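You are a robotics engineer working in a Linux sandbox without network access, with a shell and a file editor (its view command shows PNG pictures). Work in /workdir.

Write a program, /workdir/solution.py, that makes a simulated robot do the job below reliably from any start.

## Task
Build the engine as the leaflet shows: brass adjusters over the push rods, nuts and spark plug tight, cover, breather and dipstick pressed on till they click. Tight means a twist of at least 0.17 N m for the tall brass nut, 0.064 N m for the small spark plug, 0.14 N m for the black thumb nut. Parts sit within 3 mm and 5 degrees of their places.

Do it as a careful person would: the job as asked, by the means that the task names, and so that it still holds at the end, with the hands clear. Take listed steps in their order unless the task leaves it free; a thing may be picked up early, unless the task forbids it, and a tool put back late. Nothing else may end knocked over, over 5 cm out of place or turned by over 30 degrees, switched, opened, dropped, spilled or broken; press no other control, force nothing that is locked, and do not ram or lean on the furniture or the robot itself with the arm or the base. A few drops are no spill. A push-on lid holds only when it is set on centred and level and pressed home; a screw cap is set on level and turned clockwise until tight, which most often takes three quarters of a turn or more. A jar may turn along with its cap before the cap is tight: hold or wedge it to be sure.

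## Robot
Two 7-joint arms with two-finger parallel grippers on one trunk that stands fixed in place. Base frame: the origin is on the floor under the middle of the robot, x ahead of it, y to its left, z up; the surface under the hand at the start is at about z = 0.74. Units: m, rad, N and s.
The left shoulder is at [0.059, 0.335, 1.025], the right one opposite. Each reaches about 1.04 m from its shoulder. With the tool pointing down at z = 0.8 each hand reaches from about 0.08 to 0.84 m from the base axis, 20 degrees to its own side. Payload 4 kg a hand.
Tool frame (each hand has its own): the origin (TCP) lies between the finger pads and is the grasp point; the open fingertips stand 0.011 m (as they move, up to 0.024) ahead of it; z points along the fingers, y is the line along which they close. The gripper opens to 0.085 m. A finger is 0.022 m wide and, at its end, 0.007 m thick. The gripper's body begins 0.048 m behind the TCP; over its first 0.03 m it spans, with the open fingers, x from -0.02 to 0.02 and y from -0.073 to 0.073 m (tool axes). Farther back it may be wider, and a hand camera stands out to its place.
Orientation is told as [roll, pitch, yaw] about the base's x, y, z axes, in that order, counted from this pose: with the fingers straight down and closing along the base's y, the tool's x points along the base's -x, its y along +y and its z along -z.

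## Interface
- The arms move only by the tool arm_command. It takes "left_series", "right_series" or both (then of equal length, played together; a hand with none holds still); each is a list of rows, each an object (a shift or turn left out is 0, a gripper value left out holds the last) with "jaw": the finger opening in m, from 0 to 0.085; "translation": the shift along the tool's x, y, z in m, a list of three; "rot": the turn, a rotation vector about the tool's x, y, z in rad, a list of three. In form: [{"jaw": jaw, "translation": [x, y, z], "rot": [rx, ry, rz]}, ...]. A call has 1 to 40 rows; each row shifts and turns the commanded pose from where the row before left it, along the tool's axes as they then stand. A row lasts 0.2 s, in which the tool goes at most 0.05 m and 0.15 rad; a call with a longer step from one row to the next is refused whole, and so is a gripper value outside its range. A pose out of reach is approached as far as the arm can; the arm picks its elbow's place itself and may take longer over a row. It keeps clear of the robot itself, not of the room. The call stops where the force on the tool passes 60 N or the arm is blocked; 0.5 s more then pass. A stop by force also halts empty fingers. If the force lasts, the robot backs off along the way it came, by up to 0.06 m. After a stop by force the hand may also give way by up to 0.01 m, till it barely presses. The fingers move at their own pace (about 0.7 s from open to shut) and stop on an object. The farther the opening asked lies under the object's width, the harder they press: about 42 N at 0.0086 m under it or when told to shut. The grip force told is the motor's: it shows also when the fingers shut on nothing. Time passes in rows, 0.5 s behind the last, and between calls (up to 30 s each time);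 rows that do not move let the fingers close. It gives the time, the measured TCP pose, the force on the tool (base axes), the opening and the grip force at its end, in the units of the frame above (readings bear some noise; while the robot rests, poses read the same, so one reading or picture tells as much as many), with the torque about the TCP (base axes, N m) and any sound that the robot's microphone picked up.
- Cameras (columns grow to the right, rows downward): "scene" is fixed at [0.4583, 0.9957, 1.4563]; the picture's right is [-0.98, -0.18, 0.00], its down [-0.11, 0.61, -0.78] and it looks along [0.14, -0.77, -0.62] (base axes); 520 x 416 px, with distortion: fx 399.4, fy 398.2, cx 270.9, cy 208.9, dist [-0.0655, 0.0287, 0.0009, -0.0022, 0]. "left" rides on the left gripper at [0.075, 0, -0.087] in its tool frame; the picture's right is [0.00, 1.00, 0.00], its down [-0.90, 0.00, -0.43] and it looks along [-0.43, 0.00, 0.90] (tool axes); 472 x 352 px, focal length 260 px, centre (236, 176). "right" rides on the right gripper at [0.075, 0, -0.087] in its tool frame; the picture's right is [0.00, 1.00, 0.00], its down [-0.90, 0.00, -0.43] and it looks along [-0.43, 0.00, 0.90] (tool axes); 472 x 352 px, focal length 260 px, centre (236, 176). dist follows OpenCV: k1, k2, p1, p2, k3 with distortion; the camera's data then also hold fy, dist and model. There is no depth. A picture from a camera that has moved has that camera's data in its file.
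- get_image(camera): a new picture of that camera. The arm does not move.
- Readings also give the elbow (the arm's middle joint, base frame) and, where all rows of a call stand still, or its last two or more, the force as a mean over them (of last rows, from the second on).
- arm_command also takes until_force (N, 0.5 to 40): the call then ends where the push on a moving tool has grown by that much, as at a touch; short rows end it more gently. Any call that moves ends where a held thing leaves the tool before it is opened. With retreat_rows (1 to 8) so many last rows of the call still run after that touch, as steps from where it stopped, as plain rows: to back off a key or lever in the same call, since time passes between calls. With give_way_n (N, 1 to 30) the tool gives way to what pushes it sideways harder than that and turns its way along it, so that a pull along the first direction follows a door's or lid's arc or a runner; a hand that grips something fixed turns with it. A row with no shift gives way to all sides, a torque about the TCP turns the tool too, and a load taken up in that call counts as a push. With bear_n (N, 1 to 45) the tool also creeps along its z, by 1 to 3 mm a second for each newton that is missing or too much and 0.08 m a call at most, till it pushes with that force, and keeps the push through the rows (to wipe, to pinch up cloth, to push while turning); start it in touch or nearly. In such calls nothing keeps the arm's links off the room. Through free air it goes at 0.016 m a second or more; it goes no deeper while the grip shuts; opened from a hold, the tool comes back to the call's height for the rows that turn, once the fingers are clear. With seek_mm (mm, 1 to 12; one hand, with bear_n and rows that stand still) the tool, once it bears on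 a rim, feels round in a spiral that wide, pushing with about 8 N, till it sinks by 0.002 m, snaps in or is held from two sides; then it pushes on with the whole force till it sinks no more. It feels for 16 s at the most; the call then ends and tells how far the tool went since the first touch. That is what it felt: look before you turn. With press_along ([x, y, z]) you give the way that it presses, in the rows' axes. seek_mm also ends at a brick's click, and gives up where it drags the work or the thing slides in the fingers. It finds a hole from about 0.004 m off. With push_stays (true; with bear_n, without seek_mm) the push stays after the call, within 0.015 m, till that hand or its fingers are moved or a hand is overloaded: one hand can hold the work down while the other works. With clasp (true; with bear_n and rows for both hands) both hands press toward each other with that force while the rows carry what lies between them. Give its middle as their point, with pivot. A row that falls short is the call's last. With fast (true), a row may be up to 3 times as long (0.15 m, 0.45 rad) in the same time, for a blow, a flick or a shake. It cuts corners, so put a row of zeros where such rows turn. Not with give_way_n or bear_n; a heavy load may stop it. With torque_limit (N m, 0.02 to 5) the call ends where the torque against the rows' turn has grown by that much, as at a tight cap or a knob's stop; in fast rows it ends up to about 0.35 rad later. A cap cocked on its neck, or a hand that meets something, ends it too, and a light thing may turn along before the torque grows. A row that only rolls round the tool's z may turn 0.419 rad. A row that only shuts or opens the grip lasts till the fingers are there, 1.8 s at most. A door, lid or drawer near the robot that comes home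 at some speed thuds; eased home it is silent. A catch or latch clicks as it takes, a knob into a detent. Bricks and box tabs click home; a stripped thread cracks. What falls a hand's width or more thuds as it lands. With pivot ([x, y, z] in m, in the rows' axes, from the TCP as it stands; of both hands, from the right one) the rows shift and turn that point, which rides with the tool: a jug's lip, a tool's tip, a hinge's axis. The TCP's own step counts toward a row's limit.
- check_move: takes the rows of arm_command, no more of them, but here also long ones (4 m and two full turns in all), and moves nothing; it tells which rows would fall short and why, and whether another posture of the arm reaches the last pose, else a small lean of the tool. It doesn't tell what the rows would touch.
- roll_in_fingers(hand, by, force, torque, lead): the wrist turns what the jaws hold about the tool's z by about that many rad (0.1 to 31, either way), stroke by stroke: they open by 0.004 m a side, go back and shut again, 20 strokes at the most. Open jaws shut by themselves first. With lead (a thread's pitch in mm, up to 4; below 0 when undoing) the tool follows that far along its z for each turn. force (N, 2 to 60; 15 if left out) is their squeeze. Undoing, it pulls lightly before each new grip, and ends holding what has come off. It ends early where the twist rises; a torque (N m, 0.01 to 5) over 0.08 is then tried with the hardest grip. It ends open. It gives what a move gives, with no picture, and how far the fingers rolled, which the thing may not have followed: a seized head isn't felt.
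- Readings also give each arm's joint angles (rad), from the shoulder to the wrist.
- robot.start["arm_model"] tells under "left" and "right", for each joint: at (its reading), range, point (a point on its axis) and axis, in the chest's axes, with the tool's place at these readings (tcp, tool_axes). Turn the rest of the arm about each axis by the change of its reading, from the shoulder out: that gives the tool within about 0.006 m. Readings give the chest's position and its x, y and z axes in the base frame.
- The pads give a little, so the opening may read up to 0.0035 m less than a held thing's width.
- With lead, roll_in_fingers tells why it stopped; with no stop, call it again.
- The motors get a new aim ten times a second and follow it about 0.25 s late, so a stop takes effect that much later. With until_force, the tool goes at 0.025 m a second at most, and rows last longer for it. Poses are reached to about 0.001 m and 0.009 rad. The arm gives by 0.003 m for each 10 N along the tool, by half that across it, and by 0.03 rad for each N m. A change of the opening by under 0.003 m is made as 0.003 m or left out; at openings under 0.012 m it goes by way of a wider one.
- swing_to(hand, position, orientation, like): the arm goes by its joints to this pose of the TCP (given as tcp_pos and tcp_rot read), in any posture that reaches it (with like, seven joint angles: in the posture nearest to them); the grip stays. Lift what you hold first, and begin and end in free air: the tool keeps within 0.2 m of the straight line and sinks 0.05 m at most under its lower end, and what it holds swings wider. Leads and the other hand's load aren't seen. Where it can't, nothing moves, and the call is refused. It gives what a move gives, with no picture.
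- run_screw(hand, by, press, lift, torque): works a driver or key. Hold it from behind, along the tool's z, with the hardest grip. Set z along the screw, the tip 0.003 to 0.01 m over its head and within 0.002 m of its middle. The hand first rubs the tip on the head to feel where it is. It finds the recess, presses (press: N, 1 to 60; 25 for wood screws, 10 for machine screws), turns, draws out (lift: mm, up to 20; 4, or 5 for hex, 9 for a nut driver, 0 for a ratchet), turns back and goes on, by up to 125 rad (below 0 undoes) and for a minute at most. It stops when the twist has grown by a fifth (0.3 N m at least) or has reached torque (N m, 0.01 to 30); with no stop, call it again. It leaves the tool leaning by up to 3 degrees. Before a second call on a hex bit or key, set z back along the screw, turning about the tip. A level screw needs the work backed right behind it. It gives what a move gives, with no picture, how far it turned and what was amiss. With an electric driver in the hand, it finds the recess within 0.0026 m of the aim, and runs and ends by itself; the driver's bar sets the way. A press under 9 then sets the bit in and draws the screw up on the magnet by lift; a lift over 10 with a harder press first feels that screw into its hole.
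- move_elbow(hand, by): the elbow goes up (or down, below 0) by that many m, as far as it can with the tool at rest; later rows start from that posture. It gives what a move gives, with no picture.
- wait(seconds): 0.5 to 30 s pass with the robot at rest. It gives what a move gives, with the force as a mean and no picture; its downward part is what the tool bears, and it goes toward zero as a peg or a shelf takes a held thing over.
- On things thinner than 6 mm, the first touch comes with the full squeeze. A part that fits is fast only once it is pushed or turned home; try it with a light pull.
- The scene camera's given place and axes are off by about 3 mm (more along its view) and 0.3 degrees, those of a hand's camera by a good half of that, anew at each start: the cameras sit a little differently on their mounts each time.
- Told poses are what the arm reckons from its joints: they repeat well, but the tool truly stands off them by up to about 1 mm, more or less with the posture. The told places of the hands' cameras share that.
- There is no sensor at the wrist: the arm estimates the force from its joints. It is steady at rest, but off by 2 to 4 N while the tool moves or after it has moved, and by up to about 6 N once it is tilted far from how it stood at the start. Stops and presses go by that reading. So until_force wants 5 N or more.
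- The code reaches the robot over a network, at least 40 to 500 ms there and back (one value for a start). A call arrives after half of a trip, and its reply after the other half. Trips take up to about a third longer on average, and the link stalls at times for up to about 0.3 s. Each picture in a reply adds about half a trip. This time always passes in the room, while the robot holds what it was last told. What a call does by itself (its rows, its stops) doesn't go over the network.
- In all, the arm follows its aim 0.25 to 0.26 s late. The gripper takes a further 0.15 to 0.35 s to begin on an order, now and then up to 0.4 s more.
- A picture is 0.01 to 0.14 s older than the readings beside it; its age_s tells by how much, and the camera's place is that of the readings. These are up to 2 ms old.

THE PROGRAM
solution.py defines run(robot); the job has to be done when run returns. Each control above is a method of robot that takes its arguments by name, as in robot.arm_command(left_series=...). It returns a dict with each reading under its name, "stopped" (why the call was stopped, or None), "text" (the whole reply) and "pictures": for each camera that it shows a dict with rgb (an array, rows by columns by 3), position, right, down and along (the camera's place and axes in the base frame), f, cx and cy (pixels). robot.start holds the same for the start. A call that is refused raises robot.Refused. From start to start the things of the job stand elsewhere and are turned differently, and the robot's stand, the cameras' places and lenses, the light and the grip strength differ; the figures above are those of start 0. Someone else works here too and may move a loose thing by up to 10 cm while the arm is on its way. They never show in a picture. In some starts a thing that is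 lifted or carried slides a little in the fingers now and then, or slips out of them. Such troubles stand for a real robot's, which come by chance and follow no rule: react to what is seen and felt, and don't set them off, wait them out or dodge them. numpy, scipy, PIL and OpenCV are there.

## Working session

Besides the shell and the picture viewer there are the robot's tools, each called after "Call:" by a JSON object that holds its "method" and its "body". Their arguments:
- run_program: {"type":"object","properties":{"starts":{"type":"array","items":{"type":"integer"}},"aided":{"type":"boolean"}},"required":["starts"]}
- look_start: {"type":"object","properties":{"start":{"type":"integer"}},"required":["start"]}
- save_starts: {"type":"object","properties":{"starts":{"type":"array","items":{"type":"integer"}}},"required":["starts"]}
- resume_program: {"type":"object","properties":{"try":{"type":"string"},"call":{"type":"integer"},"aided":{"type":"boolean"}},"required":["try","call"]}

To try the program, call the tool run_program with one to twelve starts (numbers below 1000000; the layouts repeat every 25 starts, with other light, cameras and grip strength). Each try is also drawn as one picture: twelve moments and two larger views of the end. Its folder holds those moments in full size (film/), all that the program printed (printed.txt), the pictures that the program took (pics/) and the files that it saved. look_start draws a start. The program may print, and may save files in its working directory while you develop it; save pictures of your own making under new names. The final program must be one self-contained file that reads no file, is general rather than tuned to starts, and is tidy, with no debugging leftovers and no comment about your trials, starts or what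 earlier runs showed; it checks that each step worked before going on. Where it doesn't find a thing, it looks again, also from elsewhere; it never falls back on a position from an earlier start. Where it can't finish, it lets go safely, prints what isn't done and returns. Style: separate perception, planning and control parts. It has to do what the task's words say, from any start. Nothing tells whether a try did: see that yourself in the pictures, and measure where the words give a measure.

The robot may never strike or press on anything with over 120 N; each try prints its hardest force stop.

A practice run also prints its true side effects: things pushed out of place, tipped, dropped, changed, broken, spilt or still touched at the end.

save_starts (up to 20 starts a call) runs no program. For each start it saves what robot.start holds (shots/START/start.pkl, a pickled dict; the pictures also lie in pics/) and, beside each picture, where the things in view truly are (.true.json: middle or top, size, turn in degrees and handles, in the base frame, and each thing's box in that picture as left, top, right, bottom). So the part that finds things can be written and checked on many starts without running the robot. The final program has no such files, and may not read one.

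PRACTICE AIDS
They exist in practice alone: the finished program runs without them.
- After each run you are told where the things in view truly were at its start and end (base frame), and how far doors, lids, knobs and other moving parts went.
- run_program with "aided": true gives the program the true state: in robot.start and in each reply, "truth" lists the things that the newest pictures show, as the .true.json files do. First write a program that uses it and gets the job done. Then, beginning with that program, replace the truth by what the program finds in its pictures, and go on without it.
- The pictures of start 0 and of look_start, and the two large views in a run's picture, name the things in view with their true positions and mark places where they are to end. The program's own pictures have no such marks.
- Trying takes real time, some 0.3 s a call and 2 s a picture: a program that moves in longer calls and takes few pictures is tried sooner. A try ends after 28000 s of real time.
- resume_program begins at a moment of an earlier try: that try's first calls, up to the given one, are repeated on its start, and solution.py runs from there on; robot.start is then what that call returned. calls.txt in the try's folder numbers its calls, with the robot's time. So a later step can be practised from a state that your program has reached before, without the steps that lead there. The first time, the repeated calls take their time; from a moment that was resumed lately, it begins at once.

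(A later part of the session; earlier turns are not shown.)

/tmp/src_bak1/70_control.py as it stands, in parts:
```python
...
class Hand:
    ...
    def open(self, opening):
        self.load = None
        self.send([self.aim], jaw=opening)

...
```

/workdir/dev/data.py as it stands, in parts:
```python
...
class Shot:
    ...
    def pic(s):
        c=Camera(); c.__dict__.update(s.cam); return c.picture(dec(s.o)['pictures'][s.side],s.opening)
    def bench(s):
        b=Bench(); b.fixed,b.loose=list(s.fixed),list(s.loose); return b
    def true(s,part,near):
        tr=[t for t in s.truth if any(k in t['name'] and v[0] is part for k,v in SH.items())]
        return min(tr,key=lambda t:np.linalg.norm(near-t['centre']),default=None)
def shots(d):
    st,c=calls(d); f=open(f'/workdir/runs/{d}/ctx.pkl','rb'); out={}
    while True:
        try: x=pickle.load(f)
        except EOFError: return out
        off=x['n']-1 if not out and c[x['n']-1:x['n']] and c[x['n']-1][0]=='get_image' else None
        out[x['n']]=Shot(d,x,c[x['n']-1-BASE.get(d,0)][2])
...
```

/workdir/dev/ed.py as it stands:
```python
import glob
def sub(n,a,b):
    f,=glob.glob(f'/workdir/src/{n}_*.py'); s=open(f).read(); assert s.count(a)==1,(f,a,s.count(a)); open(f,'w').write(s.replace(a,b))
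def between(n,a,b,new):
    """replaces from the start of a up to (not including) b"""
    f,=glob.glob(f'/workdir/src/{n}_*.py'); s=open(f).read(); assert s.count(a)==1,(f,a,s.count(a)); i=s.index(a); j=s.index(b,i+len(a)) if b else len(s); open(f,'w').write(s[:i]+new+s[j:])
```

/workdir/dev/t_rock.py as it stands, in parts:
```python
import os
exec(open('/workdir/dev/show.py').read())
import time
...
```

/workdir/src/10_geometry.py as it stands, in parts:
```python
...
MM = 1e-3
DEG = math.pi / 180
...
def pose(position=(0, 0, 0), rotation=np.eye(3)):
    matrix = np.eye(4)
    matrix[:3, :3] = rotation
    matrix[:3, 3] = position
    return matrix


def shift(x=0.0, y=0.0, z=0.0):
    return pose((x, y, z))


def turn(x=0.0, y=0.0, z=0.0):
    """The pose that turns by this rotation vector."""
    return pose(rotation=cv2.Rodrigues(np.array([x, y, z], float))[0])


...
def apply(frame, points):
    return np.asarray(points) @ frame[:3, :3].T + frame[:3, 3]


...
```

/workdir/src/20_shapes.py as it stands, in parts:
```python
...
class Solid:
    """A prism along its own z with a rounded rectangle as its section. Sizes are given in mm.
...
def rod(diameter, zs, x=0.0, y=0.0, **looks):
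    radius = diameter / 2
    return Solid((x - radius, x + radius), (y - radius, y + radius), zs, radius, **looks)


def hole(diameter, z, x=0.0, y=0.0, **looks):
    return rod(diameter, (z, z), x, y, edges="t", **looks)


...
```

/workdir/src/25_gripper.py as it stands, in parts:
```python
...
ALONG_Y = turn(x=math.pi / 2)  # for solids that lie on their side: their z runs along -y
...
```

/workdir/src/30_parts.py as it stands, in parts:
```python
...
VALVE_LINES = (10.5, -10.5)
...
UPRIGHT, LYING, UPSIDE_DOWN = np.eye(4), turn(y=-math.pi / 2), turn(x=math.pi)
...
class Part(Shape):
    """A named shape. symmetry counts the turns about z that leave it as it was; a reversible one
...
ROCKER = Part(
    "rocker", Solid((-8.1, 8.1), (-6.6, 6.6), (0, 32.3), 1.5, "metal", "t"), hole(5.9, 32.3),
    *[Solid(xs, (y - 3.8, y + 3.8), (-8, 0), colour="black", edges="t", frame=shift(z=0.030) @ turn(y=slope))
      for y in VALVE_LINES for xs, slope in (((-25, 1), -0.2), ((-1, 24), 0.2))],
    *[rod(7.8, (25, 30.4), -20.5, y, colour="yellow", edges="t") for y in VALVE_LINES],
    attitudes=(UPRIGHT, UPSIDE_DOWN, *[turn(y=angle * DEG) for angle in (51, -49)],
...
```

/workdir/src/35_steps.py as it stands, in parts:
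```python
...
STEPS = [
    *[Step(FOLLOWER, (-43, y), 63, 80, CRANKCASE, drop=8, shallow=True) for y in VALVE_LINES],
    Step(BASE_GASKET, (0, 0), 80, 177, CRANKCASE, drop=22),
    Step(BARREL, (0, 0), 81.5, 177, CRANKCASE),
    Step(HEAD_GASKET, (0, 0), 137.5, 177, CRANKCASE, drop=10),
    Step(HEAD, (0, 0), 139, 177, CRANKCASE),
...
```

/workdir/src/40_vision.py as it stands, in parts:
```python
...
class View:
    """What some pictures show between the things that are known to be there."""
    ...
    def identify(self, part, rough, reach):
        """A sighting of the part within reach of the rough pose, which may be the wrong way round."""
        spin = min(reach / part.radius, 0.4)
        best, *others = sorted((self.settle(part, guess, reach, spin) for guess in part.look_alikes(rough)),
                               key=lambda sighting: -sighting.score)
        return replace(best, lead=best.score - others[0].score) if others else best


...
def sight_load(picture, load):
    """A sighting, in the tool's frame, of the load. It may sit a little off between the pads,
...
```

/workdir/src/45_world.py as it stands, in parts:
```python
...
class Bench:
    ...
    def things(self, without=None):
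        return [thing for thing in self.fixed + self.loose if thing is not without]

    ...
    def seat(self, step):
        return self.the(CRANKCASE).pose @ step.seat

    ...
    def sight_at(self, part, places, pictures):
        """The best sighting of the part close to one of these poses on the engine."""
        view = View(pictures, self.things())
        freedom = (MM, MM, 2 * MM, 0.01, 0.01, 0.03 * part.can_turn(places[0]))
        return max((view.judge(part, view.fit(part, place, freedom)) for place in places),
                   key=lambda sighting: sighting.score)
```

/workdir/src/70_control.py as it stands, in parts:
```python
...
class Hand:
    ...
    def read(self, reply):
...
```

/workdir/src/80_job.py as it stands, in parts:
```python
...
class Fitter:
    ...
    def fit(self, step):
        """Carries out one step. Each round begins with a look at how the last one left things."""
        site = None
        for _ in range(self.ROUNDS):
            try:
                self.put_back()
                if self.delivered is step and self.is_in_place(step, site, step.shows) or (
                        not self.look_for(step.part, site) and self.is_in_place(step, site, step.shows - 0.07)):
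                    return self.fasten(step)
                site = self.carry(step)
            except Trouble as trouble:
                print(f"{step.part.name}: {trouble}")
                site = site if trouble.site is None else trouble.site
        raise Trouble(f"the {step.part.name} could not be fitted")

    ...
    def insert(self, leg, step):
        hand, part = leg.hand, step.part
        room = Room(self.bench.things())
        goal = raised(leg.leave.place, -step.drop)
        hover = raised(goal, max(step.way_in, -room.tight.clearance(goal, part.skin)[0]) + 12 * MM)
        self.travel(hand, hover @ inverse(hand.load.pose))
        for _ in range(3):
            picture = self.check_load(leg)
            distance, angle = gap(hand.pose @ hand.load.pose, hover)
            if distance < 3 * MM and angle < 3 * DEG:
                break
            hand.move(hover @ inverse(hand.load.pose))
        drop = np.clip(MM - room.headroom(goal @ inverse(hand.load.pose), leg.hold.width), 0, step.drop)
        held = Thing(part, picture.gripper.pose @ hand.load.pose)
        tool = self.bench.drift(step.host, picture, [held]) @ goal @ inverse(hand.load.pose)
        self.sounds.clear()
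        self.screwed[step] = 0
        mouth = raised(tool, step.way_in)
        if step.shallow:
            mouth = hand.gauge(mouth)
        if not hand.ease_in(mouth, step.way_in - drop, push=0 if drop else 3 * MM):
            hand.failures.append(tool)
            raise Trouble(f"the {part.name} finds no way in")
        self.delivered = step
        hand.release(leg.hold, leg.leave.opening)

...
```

View /tmp/s.png

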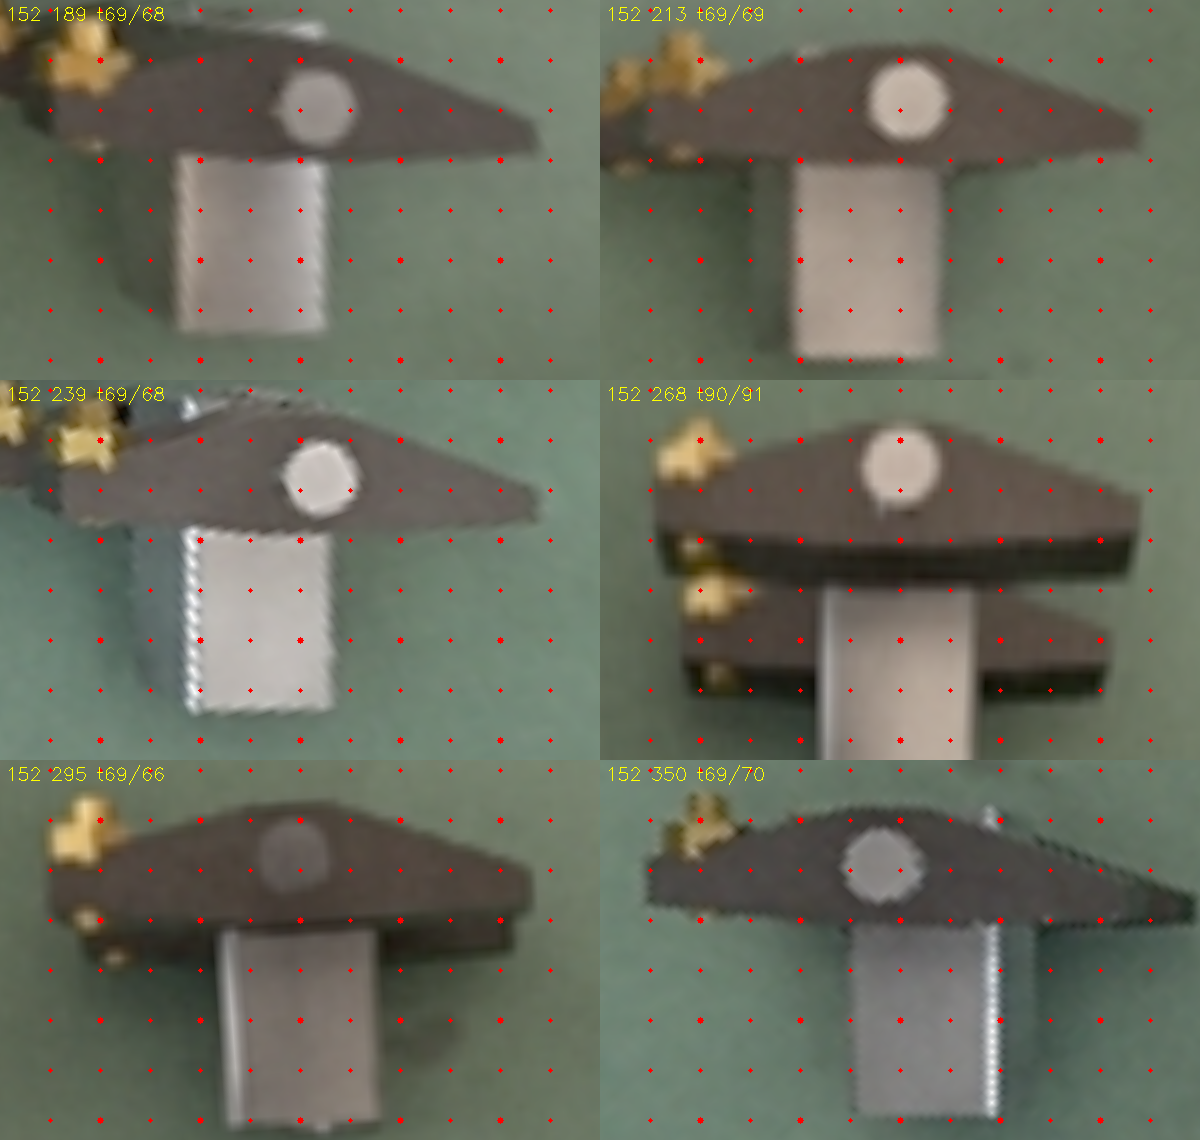

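```bash
cd /workdir; python3 - <<'E'
exec(open('/workdir/dev/ed.py').read())
between(30,'ROCKER = Part(','THUMB_NUT = Part(','''ROCKER = Part(
    "rocker", Solid((-8.1, 8.1), (-6.6, 6.6), (0, 32.3), 1.5, "metal"), hole(5.9, 32.3), hole(5.9, 0, frame=UPSIDE_DOWN),
    *[solid for y in VALVE_LINES for solid in (
        Solid((-24.5, 24), (y - 3.7, y + 3.7), (20.3, 24), colour="black", edges="b"),
        Solid((-25.3, -2), (y - 3.7, y + 3.7), (-5, 0), colour="black", edges="t", frame=shift(z=0.032) @ turn(y=-0.25)),
        Solid((2, 25.3), (y - 3.7, y + 3.7), (-4, 0), colour="black", edges="t", frame=shift(z=0.032) @ turn(y=0.32)),
        rod(7.8, (26.5, 30.4), -20.5, y, colour="yellow", edges="t"))],
    *[hole(7.7, 14.5, 0, 26, frame=turn(z=angle) @ ALONG_Y) for angle in (0, math.pi)],
    attitudes=(UPRIGHT, UPSIDE_DOWN, *[turn(y=angle * DEG) for angle in (50, -49)],
               *[turn(x=angle * DEG) for angle in (69, -69, 90, -90)]))
''')
E
cat > dev/t_rock2.py <<'E'
exec(open('/workdir/dev/show.py').read())
OLD=Part("rocker", Solid((-8.1, 8.1), (-6.6, 6.6), (0, 32.3), 1.5, "metal", "t"), hole(5.9, 32.3),
    *[Solid(xs, (y - 3.8, y + 3.8), (-8, 0), colour="black", edges="t", frame=shift(z=0.030) @ turn(y=slope)) for y in VALVE_LINES for xs, slope in (((-25, 1), -0.2), ((-1, 24), 0.2))],
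    *[rod(7.8, (25, 30.4), -20.5, y, colour="yellow", edges="t") for y in VALVE_LINES])
print(OLD.middle*1e3,ROCKER.middle*1e3)
for d in sys.argv[1:]:
    S=shots(d); done=set()
    for n,s in S.items():
        if s.part is not ROCKER or not s.stack or s.stack[0] not in ('study','pick_up','check_load','is_in_place') or s.stack[0] in done: continue
        done.add(s.stack[0]); b=s.bench(); out=[]
        for part in (OLD,ROCKER):
            if s.stack[0] in('study','pick_up'):
                th=[t for t in b.loose if t.shape is ROCKER][0]; x=View([s.pic],b.things(th)).identify(part,th.pose,6*MM); P=x.pose
            elif s.stack[0]=='check_load': x=sight_load(s.pic,replace(s.load,shape=part)); P=s.pic.gripper.pose@x.pose
            else: x=b.sight_at(part,[b.seat(STEPS[s.step])],[s.pic]); P=x.pose
            t=s.true(ROCKER,P[:3,3]); out.append('%.2f(%.2f/%.2f) lead %.2f %s'%(x.score,x.edges,x.colours,x.lead,(apply(P,[-.00025,0,.016])-t['centre'])*1e3 if t else ''))
        print(d[-3:],s.stack[0][:5],' | '.join(out),flush=True)
E
(python3 dev/t_rock2.py 039_start103 039_start105 039_start108 039_start110 > /tmp/a.txt 2>&1 & python3 dev/t_rock2.py 038_start0 038_start101 038_start106 038_start111 > /tmp/b.txt 2>&1; wait); cat /tmp/a.txt /tmp/b.txt
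```

```text
[-0.5  0.  16.1] [-0.2  0.  16.1]
103 study 0.77(0.60/0.98) lead 0.11 [-0.7 -0.3  0. ] | 0.75(0.57/0.98) lead 0.16 [-0.7 -0.3  0. ]
103 pick_ 0.69(0.54/0.88) lead 0.12 [-0.8 -0.2  0. ] | 0.69(0.50/0.95) lead 0.16 [-0.8 -0.3  0. ]
103 check 0.72(0.54/0.97) lead 1.00 [-0.6 -0.3  0.1] | 0.66(0.45/0.97) lead 1.00 [-0.9 -0.3 -0.1]
103 is_in 0.70(0.49/0.99) lead 1.00 [ 0.6 -0.1  1.2] | 0.67(0.44/1.00) lead 1.00 [ 0.6 -0.   1.1]
105 study 0.70(0.54/0.91) lead 0.13 [-0.2  0.3  0. ] | 0.67(0.48/0.93) lead 0.13 [-0.2  0.3  0. ]
105 pick_ 0.70(0.52/0.94) lead 0.10 [-0.2  0.5  0. ] | 0.69(0.50/0.96) lead 0.14 [-0.1  0.5  0. ]
105 check 0.73(0.55/0.98) lead 1.00 [ 0.5  0.6 -0.7] | 0.73(0.53/1.00) lead 1.00 [ 0.3  0.6 -0.9]
105 is_in 0.68(0.47/1.00) lead 1.00 [0.4 0.1 1.5] | 0.67(0.46/0.98) lead 1.00 [-0.2  0.2  0.8]
108 study 0.78(0.61/1.00) lead 0.15 [-0.1  0.1  0. ] | 0.75(0.57/0.97) lead 0.15 [-0.3  0.1  0. ]
108 pick_ 0.77(0.59/1.00) lead 0.11 [0.4 0.  0. ] | 0.74(0.55/0.98) lead 0.11 [0.4 0.  0. ]
108 check 0.73(0.55/0.98) lead 1.00 [ 0.3  0.3 -0.2] | 0.73(0.54/0.99) lead 1.00 [ 0.2  0.2 -0.3]
108 is_in 0.68(0.46/1.00) lead 1.00 [ 0.9 -0.2  1.3] | 0.68(0.46/0.99) lead 1.00 [ 0.4 -0.2  0.2]
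110 study 0.75(0.57/0.99) lead 0.16 [0.  1.3 0. ] | 0.73(0.54/1.00) lead 0.12 [0.1 1.3 0. ]
110 pick_ 0.76(0.58/0.98) lead 0.17 [-0.1  1.1  0. ] | 0.72(0.53/0.98) lead 0.13 [-0.1  1.   0. ]
110 check 0.64(0.47/0.88) lead 1.00 [-0.3 -1.1 -0.5] | 0.66(0.47/0.93) lead 1.00 [-0.1 -1.2 -0.6]
110 is_in 0.65(0.44/0.98) lead 1.00 [-0.6 -1.2 -0. ] | 0.62(0.39/0.99) lead 1.00 [-0.6 -1.1  0.2]
[-0.5  0.  16.1] [-0.2  0.  16.1]
rt0 study 0.79(0.62/1.00) lead 0.12 [-0.2  0.2  0. ] | 0.78(0.61/1.00) lead 0.17 [-0.2  0.2  0. ]
rt0 pick_ 0.81(0.66/1.00) lead 0.11 [-0.1 -0.2  0. ] | 0.78(0.61/1.00) lead 0.15 [-0.2 -0.2  0. ]
rt0 check 0.75(0.59/0.97) lead 1.00 [0.7 0.5 0.4] | 0.75(0.57/1.00) lead 1.00 [0.5 0.5 0.2]
rt0 is_in 0.71(0.51/1.00) lead 1.00 [ 0.3 -0.5 -0.4] | 0.69(0.48/1.00) lead 1.00 [ 0.5 -0.5  0.3]
101 study 0.81(0.65/1.00) lead 0.13 [ 0.4 -0.7  0. ] | 0.78(0.62/1.00) lead 0.18 [ 0.4 -0.7  0. ]
101 pick_ 0.78(0.62/0.98) lead 0.11 [ 0.5 -0.6  0. ] | 0.73(0.54/1.00) lead 0.15 [ 0.4 -0.6  0. ]
111 study 0.76(0.59/0.99) lead 0.13 [-1.2 -0.8  0. ] | 0.74(0.56/0.98) lead 0.14 [-0.9 -0.7  0. ]
111 pick_ 0.76(0.60/0.96) lead 0.10 [-1.6 -1.3  0. ] | 0.74(0.55/0.98) lead 0.15 [-1.6 -1.3  0. ]
111 check 0.74(0.57/0.96) lead 1.00 [ 1.2 -0.8 -0.4] | 0.71(0.52/0.97) lead 1.00 [ 1.1 -0.8 -0.5]
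111 is_in 0.65(0.44/0.96) lead 1.00 [ 0.9 -0.5  0.6] | 0.64(0.42/0.98) lead 1.00 [ 0.7 -0.2  0.2]
```

```bash
cd /workdir; ls; ls src dev; wc -l src/*; cat dev/build.sh; ls -d 0[3-9]* runs/* 2>/dev/null | tail -20
```

```text
dev
listtruth.py
pics
runs
shots
solution.py
src
start0
dev:
ba.py
build.sh
cal_engine.py
crop.py
ctxhook.py
data.py
drops.py
ed.py
ex1.py
ex10.py
ex11.py
ex12.py
ex13.py
ex14.py
ex15.py
ex16.py
ex17.py
ex2.py
ex3.py
ex4.py
ex5.py
ex6.py
ex7.py
ex8.py
ex9.py
exlib.py
hooks.py
meas.py
replay.py
show.py
t_clutter.py
t_detect.py
t_fallen.py
t_hull.py
t_load.py
t_load2.py
t_plan.py
t_pre.py
t_recon.py
t_rock.py
t_rock2.py
t_route.py
t_show.py
t_slide.py
t_study.py
tools.py
trace.py
truthlib.py
util.py
vis.py
x_gasket.py
x_tumble.py

src:
10_geometry.py
20_shapes.py
25_gripper.py
30_parts.py
35_steps.py
40_vision.py
45_world.py
50_kinematics.py
55_planning.py
70_control.py
80_job.py
   120 src/10_geometry.py
   244 src/20_shapes.py
    41 src/25_gripper.py
   172 src/30_parts.py
   115 src/35_steps.py
   349 src/40_vision.py
   231 src/45_world.py
    82 src/50_kinematics.py
   353 src/55_planning.py
   220 src/70_control.py
   377 src/80_job.py
  2304 total
#!/bin/bash
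# build.sh final | build.sh "FAST=1;LIMIT=1800;RESUME='...'"
cd /workdir; cat src/*.py > solution.py
if [ "$1" != final ]; then echo "$1" >> solution.py; cat dev/trace.py >> solution.py; fi
python3 -c "import ast;ast.parse(open('solution.py').read())"
python3 -m pyflakes solution.py 2>/dev/null | head
true
runs/038_start106
runs/038_start111
runs/039_start103
runs/039_start105
runs/039_start108
runs/039_start110
runs/040_start102
runs/040_start104
runs/040_start107
runs/040_start109
runs/041_start103
runs/042_start103
runs/043_start127
runs/043_start129
runs/043_start132
runs/043_start134
runs/044_start152
runs/044_start154
runs/044_start157
runs/044_start160
```

```bash
cd /workdir; cat src/10_geometry.py src/20_shapes.py src/25_gripper.py
```

```text
import copy
import itertools
import math
from collections import Counter
from contextlib import suppress
from dataclasses import dataclass, replace
from functools import cached_property, lru_cache, partial

import cv2
import numpy as np
from scipy import ndimage
from scipy.spatial.transform import Rotation

# =============================================================================
# Geometry. Poses are 4 x 4 matrices in the base frame; lengths are in metres.
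# =============================================================================

MM = 1e-3
DEG = math.pi / 180
UP = np.array([0.0, 0.0, 1.0])
FINGERS_DOWN = np.diag([-1.0, 1.0, -1.0, 1.0])


class Trouble(Exception):
    """A step did not go as planned. The site, if there is one, is where to look what happened."""

    def __init__(self, message, site=None):
        super().__init__(message)
        self.site = site


def pose(position=(0, 0, 0), rotation=np.eye(3)):
    matrix = np.eye(4)
    matrix[:3, :3] = rotation
    matrix[:3, 3] = position
    return matrix


def shift(x=0.0, y=0.0, z=0.0):
    return pose((x, y, z))


def turn(x=0.0, y=0.0, z=0.0):
    """The pose that turns by this rotation vector."""
    return pose(rotation=cv2.Rodrigues(np.array([x, y, z], float))[0])


def inverse(frame):
    return pose(-frame[:3, :3].T @ frame[:3, 3], frame[:3, :3].T)


def apply(frame, points):
    return np.asarray(points) @ frame[:3, :3].T + frame[:3, 3]


def unit(vectors):
    return vectors / np.maximum(np.linalg.norm(vectors, axis=-1, keepdims=True), 1e-12)


def wrap(angle, period=2 * math.pi):
    return (angle + period / 2) % period - period / 2


def rotation_vector(frame):
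    return Rotation.from_matrix(frame[:3, :3]).as_rotvec()


def yaw_of(frame):
    return math.atan2(frame[1, 0], frame[0, 0])


def heading(tool):
    """The yaw of a tool pose whose fingers close along a level line."""
    return math.atan2(-tool[0, 1], tool[1, 1])


def gap(first, second):
    """The distance and the angle between two poses."""
    step = inverse(first) @ second
    return np.linalg.norm(step[:3, 3]), np.linalg.norm(rotation_vector(step))


def swing(start, end):
    """The shortest rotation vector that takes one direction to another."""
    axis = np.cross(start, end)
    return unit(axis) * math.atan2(np.linalg.norm(axis), np.dot(start, end))


def tool_pose(position, yaw=0.0, pitch=0.0):
    """Fingers down, turned by yaw; a pitch above 0 points the camera more steeply down."""
    return shift(*position) @ turn(z=yaw) @ turn(y=pitch) @ FINGERS_DOWN


def raised(frame, height):
    return shift(z=height) @ frame


def at_height(frame, z):
    return raised(frame, z - frame[2, 3])


def straightened(tool):
    """The nearest pose with the fingers straight down."""
    return pose(tool[:3, 3], (turn(*swing(tool[:3, 2], -UP)) @ tool)[:3, :3])


def spun(frame, angle, point):
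    """The pose after a turn about the vertical through the point."""
    return shift(*point) @ turn(z=angle) @ shift(*-point) @ frame


def glide(start, end, step=0.045, step_angle=0.14, extra_turns=0):
    """Poses on the straight way to end; z swings the short way while the tool rolls about it."""
    lean = swing(start[:3, 2], end[:3, 2])
    roll = yaw_of(inverse(turn(*lean) @ start) @ end) + 2 * math.pi * extra_turns
    way = end[:3, 3] - start[:3, 3]
    count = max(1, math.ceil(max(np.linalg.norm(way) / step,
                                 math.hypot(np.linalg.norm(lean), roll) / step_angle)))
    return [pose(start[:3, 3] + way * s, (turn(*lean * s) @ start @ turn(z=roll * s))[:3, :3])
            for s in np.arange(1, count + 1) / count]


# =============================================================================
# Shapes: what the camera looks for and what the hand keeps clear of.
# =============================================================================

# Ranges of log(red / green), log(blue / green) and log(green), each less that of the mat.
COLOURS = {"mat": ((-0.1, 0.11), (-0.12, 0.1), (-0.9, 0.6)),
           "metal": ((0.14, 0.36), (0.03, 0.28), (-1.5, 9)),
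           "mirror": ((-0.1, 9), (-0.14, 0.3), (-1.5, 9)),
           "black": ((0.09, 0.42), (-0.05, 0.32), (-9, -0.4)),
           "slate": ((0.13, 0.31), (0.08, 0.3), (-0.7, -0.1)),
           "white": ((0.15, 0.36), (0, 0.24), (-0.3, 9)),
           "yellow": ((0.26, 0.63), (-9, -0.2), (-9, 9)),
           "olive": ((0, 0.63), (-9, -0.16), (-9, 9)),
           "wood": ((0.35, 0.58), (-0.4, -0.1), (-0.7, 0.3)),
           "copper": ((0.6, 1.0), (-0.65, -0.18), (-9, 9)),
           "red": ((0.6, 9), (-0.17, 0.35), (-9, 9)),
           "blue": ((-9, 0.1), (0.28, 9), (-9, 9))}
COLOUR_NUMBERS = {name: number for number, name in enumerate(COLOURS)}
# Steep faces of steel and brass mirror what is round them, and so take on these colours.
STEEP_COLOURS = np.array([COLOUR_NUMBERS[{"metal": "mirror", "yellow": "olive"}.get(name, name)] for name in COLOURS])


def rounded_outline(half, corner):
    """The corners, anticlockwise, of a rectangle with rounded corners; a circle at most."""
    angles = (np.arange(24) + 0.5) * math.pi / 12
    spokes = np.stack([np.cos(angles), np.sin(angles)], 1)
    if corner == 0:
        return np.sign(spokes[::6]) * half
    return np.sign(spokes) * (np.array(half) - corner) + spokes * corner


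def along_outline(outline, spacing):
    """Evenly spread points on a closed outline, with the direction that it runs there."""
    sides = np.roll(outline, -1, 0) - outline
    ends = np.cumsum(np.linalg.norm(sides, axis=1))
    count = max(10, round(ends[-1] / spacing))
    runs = (np.arange(count) + 0.5) * ends[-1] / count
    side = np.searchsorted(ends, runs)
    tangents = unit(sides[side])
    return np.roll(outline, -1, 0)[side] - tangents * (ends[side] - runs)[:, None], tangents


def lifted(flat, z=0.0):
    return np.column_stack([flat, np.broadcast_to(z, len(flat))])


class Solid:
    """A prism along its own z with a rounded rectangle as its section. Sizes are given in mm.

    edges names those that show well: t(op rim), b(ottom rim) and s(ides). With no height
    it is a hole or a mark on a face that looks up.
    """

    def __init__(self, xs, ys, zs, corner=0.0, colour=None, edges="tbs", frame=np.eye(4)):
        bounds = np.array([xs, ys, zs], float) * MM
        self.frame = frame @ shift(*bounds.mean(1))
        self.to_local = inverse(self.frame)
        self.half = (bounds[:, 1] - bounds[:, 0]) / 2
        self.corner, self.colour, self.edges = corner * MM, colour, edges
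        self.outline = rounded_outline(self.half[:2], self.corner)
        sides = unit(np.roll(self.outline, -1, 0) - self.outline)
        self.normals = np.vstack([np.cross(lifted(sides), UP), UP, -UP])
        self.offsets = np.r_[np.sum(self.normals[:-2, :2] * self.outline, 1), self.half[2], self.half[2]]
        self.corners = apply(self.frame, np.vstack([lifted(self.outline, z) for z in (self.half[2], -self.half[2])]))

    def distance(self, points):
        """How far the points lie outside; below 0 inside."""
        beyond = np.abs(apply(self.to_local, points)) - self.half
        flat = beyond[..., :2] + self.corner
        aside = (np.linalg.norm(np.maximum(flat, 0), axis=-1) + np.minimum(flat.max(-1), 0)
                 - self.corner)
        above = beyond[..., 2]
        return (np.hypot(np.maximum(aside, 0), np.maximum(above, 0))
                + np.minimum(np.maximum(aside, above), 0))

    def hides(self, points, eye):
        """Which of the points it hides from the eye."""
        inside = self.offsets - 0.25 * MM
        start = apply(self.to_local, points) @ self.normals.T - inside
        end = apply(self.to_local, eye) @ self.normals.T - inside
        with np.errstate(divide="ignore", invalid="ignore"):
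            crossing = start / (start - end)
        enters = np.where(start > 0, np.where(end < 0, crossing, 2.0), 0.0).max(1)
        leaves = np.where((start <= 0) & (end > 0), crossing, 1.0).min(1)
        return enters < leaves

    def edge_samples(self, spacing):
        """Rows of point, tangent and the normals of the two faces that meet there, and
        whether the edge is a crease, which shows inside the silhouette too."""
        rows = []
        points, tangents = along_outline(self.outline, spacing)
        outward = np.cross(lifted(tangents), UP)
        for name, side in (("t", 1), ("b", -1)):
            if name in self.edges:
                cap = np.tile(UP * side, (len(points), 1))
                rows.append([lifted(points, side * self.half[2]), lifted(tangents),
                             outward if self.half[2] else cap, cap, np.ones(len(points), bool)])
        if "s" in self.edges:
            count, walls = max(1, round(2 * self.half[2] / spacing)), self.normals[:-2]
            for z in ((np.arange(count) + 0.5) * 2 / count - 1) * self.half[2]:
                rows.append([lifted(self.outline, z), np.tile(UP, (len(walls), 1)), walls,
                             np.roll(walls, 1, 0), np.zeros(len(walls), bool)])
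        return [[apply(self.frame, row[0])] + [v @ self.frame[:3, :3].T for v in row[1:4]] + [row[4]]
                for row in rows]

    def face_samples(self, spacing, inset=0.0):
        """Points spread over the surface, at least inset from its edges, and their normals."""
        def spread(half):
            count = max(2, math.ceil(2 * (half - inset) / spacing) + 1)
            return np.linspace(-1, 1, count) * max(half - inset, 0)
        rim, tangents = along_outline(self.outline, spacing)
        points = [lifted(rim, z) for z in spread(self.half[2])] if self.half[2] > inset else []
        normals = [np.cross(lifted(tangents), UP)] * len(points)
        grid = np.array(list(itertools.product(spread(self.half[0]), spread(self.half[1]))))
        grid = grid[(grid @ self.normals[:-2, :2].T <= self.offsets[:-2] - inset + 1e-6).all(1)]
        grid = np.vstack([grid, [[0, 0]]])
        for side in (1, -1) if self.half[2] else (1,):
            points.append(lifted(grid, side * self.half[2]))
            normals.append(np.tile(UP * side, (len(grid), 1)))
        return apply(self.frame, np.vstack(points)), np.vstack(normals) @ self.frame[:3, :3].T


def rod(diameter, zs, x=0.0, y=0.0, **looks):
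    radius = diameter / 2
    return Solid((x - radius, x + radius), (y - radius, y + radius), zs, radius, **looks)


def hole(diameter, z, x=0.0, y=0.0, **looks):
    return rod(diameter, (z, z), x, y, edges="t", **looks)


class Shape:
    """Solids that make up one thing, with samples of its edges and faces."""

    def __init__(self, *solids, spacing=1.5):
        self.solids, self.spacing = solids, spacing * MM
        self.bodies = [solid for solid in solids if solid.half[2] > 0]
        self.hull = np.vstack([body.corners for body in self.bodies])
        self.middle = (self.hull.min(0) + self.hull.max(0)) / 2
        self.radius = np.linalg.norm(self.hull - self.middle, axis=1).max()

    @cached_property
    def edges(self):
        rows = [row for solid in self.solids for row in solid.edge_samples(self.spacing)]
        return [np.concatenate(column) for column in zip(*rows)]

    @cached_property
    def skin(self):
        return np.vstack([body.face_samples(2.5 * MM)[0] for body in self.bodies])

    @cached_property
    def patches(self):
        """Points on the faces of known colour, with their normals and colours."""
        rows = []
        for solid in filter(lambda solid: solid.colour, self.solids):
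            points, normals = solid.face_samples(1.5 * self.spacing, inset=0.8 * self.spacing)
            rows.append((points, normals, np.full(len(points), COLOUR_NUMBERS[solid.colour])))
        points, normals, colours = (np.concatenate(column) for column in zip(*rows))
        bare = self.distance(points + MM * normals) > 0.5 * MM
        for opening in filter(lambda solid: not solid.half[2] and not solid.colour, self.solids):
            bare &= opening.distance(points) > 0.5 * self.spacing
        return points[bare], normals[bare], colours[bare]

    def distance(self, points):
        return np.min([body.distance(points) for body in self.bodies], 0)

    def hides(self, points, eye):
        """Which of the points it hides from the eye."""
        hidden = np.zeros(len(points), bool)
        behind = np.flatnonzero(passes_near(points, eye, self.middle, self.radius))
        for body in self.bodies if len(behind) else ():
            near = behind[passes_near(points[behind], eye, body.frame[:3, 3], np.linalg.norm(body.half))]
            if len(near):
                hidden[near] |= body.hides(points[near], eye)
        return hidden

    def visible_edges(self, eye):
        """The edge points that show from the eye, and their tangents."""
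        points, tangents, first, second, crease = self.edges
        facing = [np.sum(normals * (eye - points), 1) > 0 for normals in (first, second)]
        shown = np.flatnonzero(np.where(crease, facing[0] | facing[1], facing[0] ^ facing[1]))
        shown = shown[~self.hides(points[shown], eye)]
        return points[shown], tangents[shown]

    def visible_patches(self, place, eye, most=60):
        """Some of its coloured points that face the eye when it is at this pose, and their colours."""
        points, normals, colours = self.patches
        eye = apply(inverse(place), eye)
        facing = some_of(np.flatnonzero(np.sum(normals * unit(eye - points), 1) > 0.4), 4 * most)
        shown = some_of(facing[~self.hides(points[facing], eye)], most)
        steep = normals[shown] @ place[2, :3] < 0.4
        return apply(place, points[shown]), np.where(steep, STEEP_COLOURS[colours[shown]], colours[shown])


def passes_near(points, eye, centre, radius):
    """Which of the lines from the eye to the points touch the sphere."""
    rays = points - eye
    shares = np.clip(rays @ (centre - eye) / np.einsum("ij,ij->i", rays, rays), 0, 1)
    misses = rays * shares[:, None] - (centre - eye)
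    return np.einsum("ij,ij->i", misses, misses) < radius ** 2


def some_of(items, most):
    """At most so many of the items, spread over them without falling into their rhythm."""
    if len(items) <= most:
        return items
    return items[(np.arange(most) * 0.618034 % 1 * len(items)).astype(int)]


@dataclass(eq=False)
class Thing:
    """A shape at a pose."""
    shape: Shape
    pose: np.ndarray

    def distance(self, points):
        return self.shape.distance(apply(inverse(self.pose), points))

    def hides(self, points, eye):
        to_local = inverse(self.pose)
        return self.shape.hides(apply(to_local, points), apply(to_local, eye))

    @property
    def middle(self):
        return apply(self.pose, self.shape.middle)

    @property
    def lowest(self):
        return apply(self.pose, self.shape.hull)[:, 2].min()

    def is_like(self, other):
        """Whether the other is of the same kind and in much the same place."""
        reach = 5 * MM + self.shape.radius / 2
        return other.shape is self.shape and math.dist(self.middle[:2], other.middle[:2]) < reach


@dataclass(eq=False)
class Load(Thing):
    """A thing in the fingers, with the point that they pinch and the way that was down
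    when they took it, all in the tool's frame."""
    pinch: np.ndarray
    down: np.ndarray


# --- The gripper, in the tool's frame ---

ALONG_Y = turn(x=math.pi / 2)  # for solids that lie on their side: their z runs along -y
BOTH_FINGERS = (np.eye(4), turn(z=math.pi))
FULLY_OPEN = 0.085
CAMERA_MOUNT = shift(0.075, 0, -0.087) @ turn(y=-25.49 * DEG) @ turn(z=math.pi / 2)
OPEN_PADS = Shape(*[solid for finger in BOTH_FINGERS for solid in (
    Solid((-10.9, 10.9), (-35, 10.5), (42.7, 44.2), 2.5, frame=finger @ ALONG_Y),
    Solid((-10.9, 10.9), (-35, 10.5), (44.2, 49.5), 2.5, frame=finger @ ALONG_Y, edges="ts"),
    Solid((-14, 14), (-60, -24.5), (42, 72), frame=finger @ ALONG_Y, edges=""))], spacing=1.0)
HAND_BODY = [Solid((-20, 20), (-40, 40), (-80, -49)), Solid((-32, 32), (-40, 40), (-105, -75), 12),
             rod(80, (-180, -100)), rod(96, (-350, -180)), Solid((-57, -30), (-22, 22), (-127, -87)),
             Solid((35, 99), (-18, 18), (-121, -86)), Solid((35, 83), (-51, 51), (-179, -139))]


def fingertip(opening):
    """How far the fingertips stand ahead of the TCP; they advance on an arc as they close."""
    return math.sqrt(0.0575 ** 2 - (opening / 2 - 0.0056) ** 2) - 0.0335


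def link(start, end, half_width, finger):
    """A bar of the finger's linkage between two joints, given as (y, z) in mm."""
    run = np.subtract(end, start)
    frame = finger @ shift(0, *np.array(start) * MM) @ turn(x=-math.atan2(*run))
    return Solid((-half_width, half_width), (-6.5, 6.5), (-6, np.linalg.norm(run) + 6), frame=frame)


@lru_cache(maxsize=None)
def fingers(opening_mm):
    """Both fingers with their links at this opening."""
    inside, tip = opening_mm / 2, fingertip(opening_mm * MM) / MM
    bend = 0.8 * (1 - opening_mm / 85)
    inner, outer = (inside + 7.5, tip - 45), (inside + 25.5, tip - 51)
    knuckle = (30.6 + 31.7 * math.cos(bend - 0.12), -84 + 31.7 * math.sin(bend - 0.12))
    return Shape(*[solid for finger in BOTH_FINGERS for solid in (
        Solid((-11, 11), (inside, inside + 7), (tip - 38, tip), frame=finger),
        Solid((-8, 8), (inside + 7, inside + 13), (tip - 40, tip - 7), frame=finger),
        link((13, -78), inner, 20, finger), link(inner, outer, 14, finger),
        link(outer, knuckle, 14, finger), link((30.6, -84), knuckle, 12, finger))])
```

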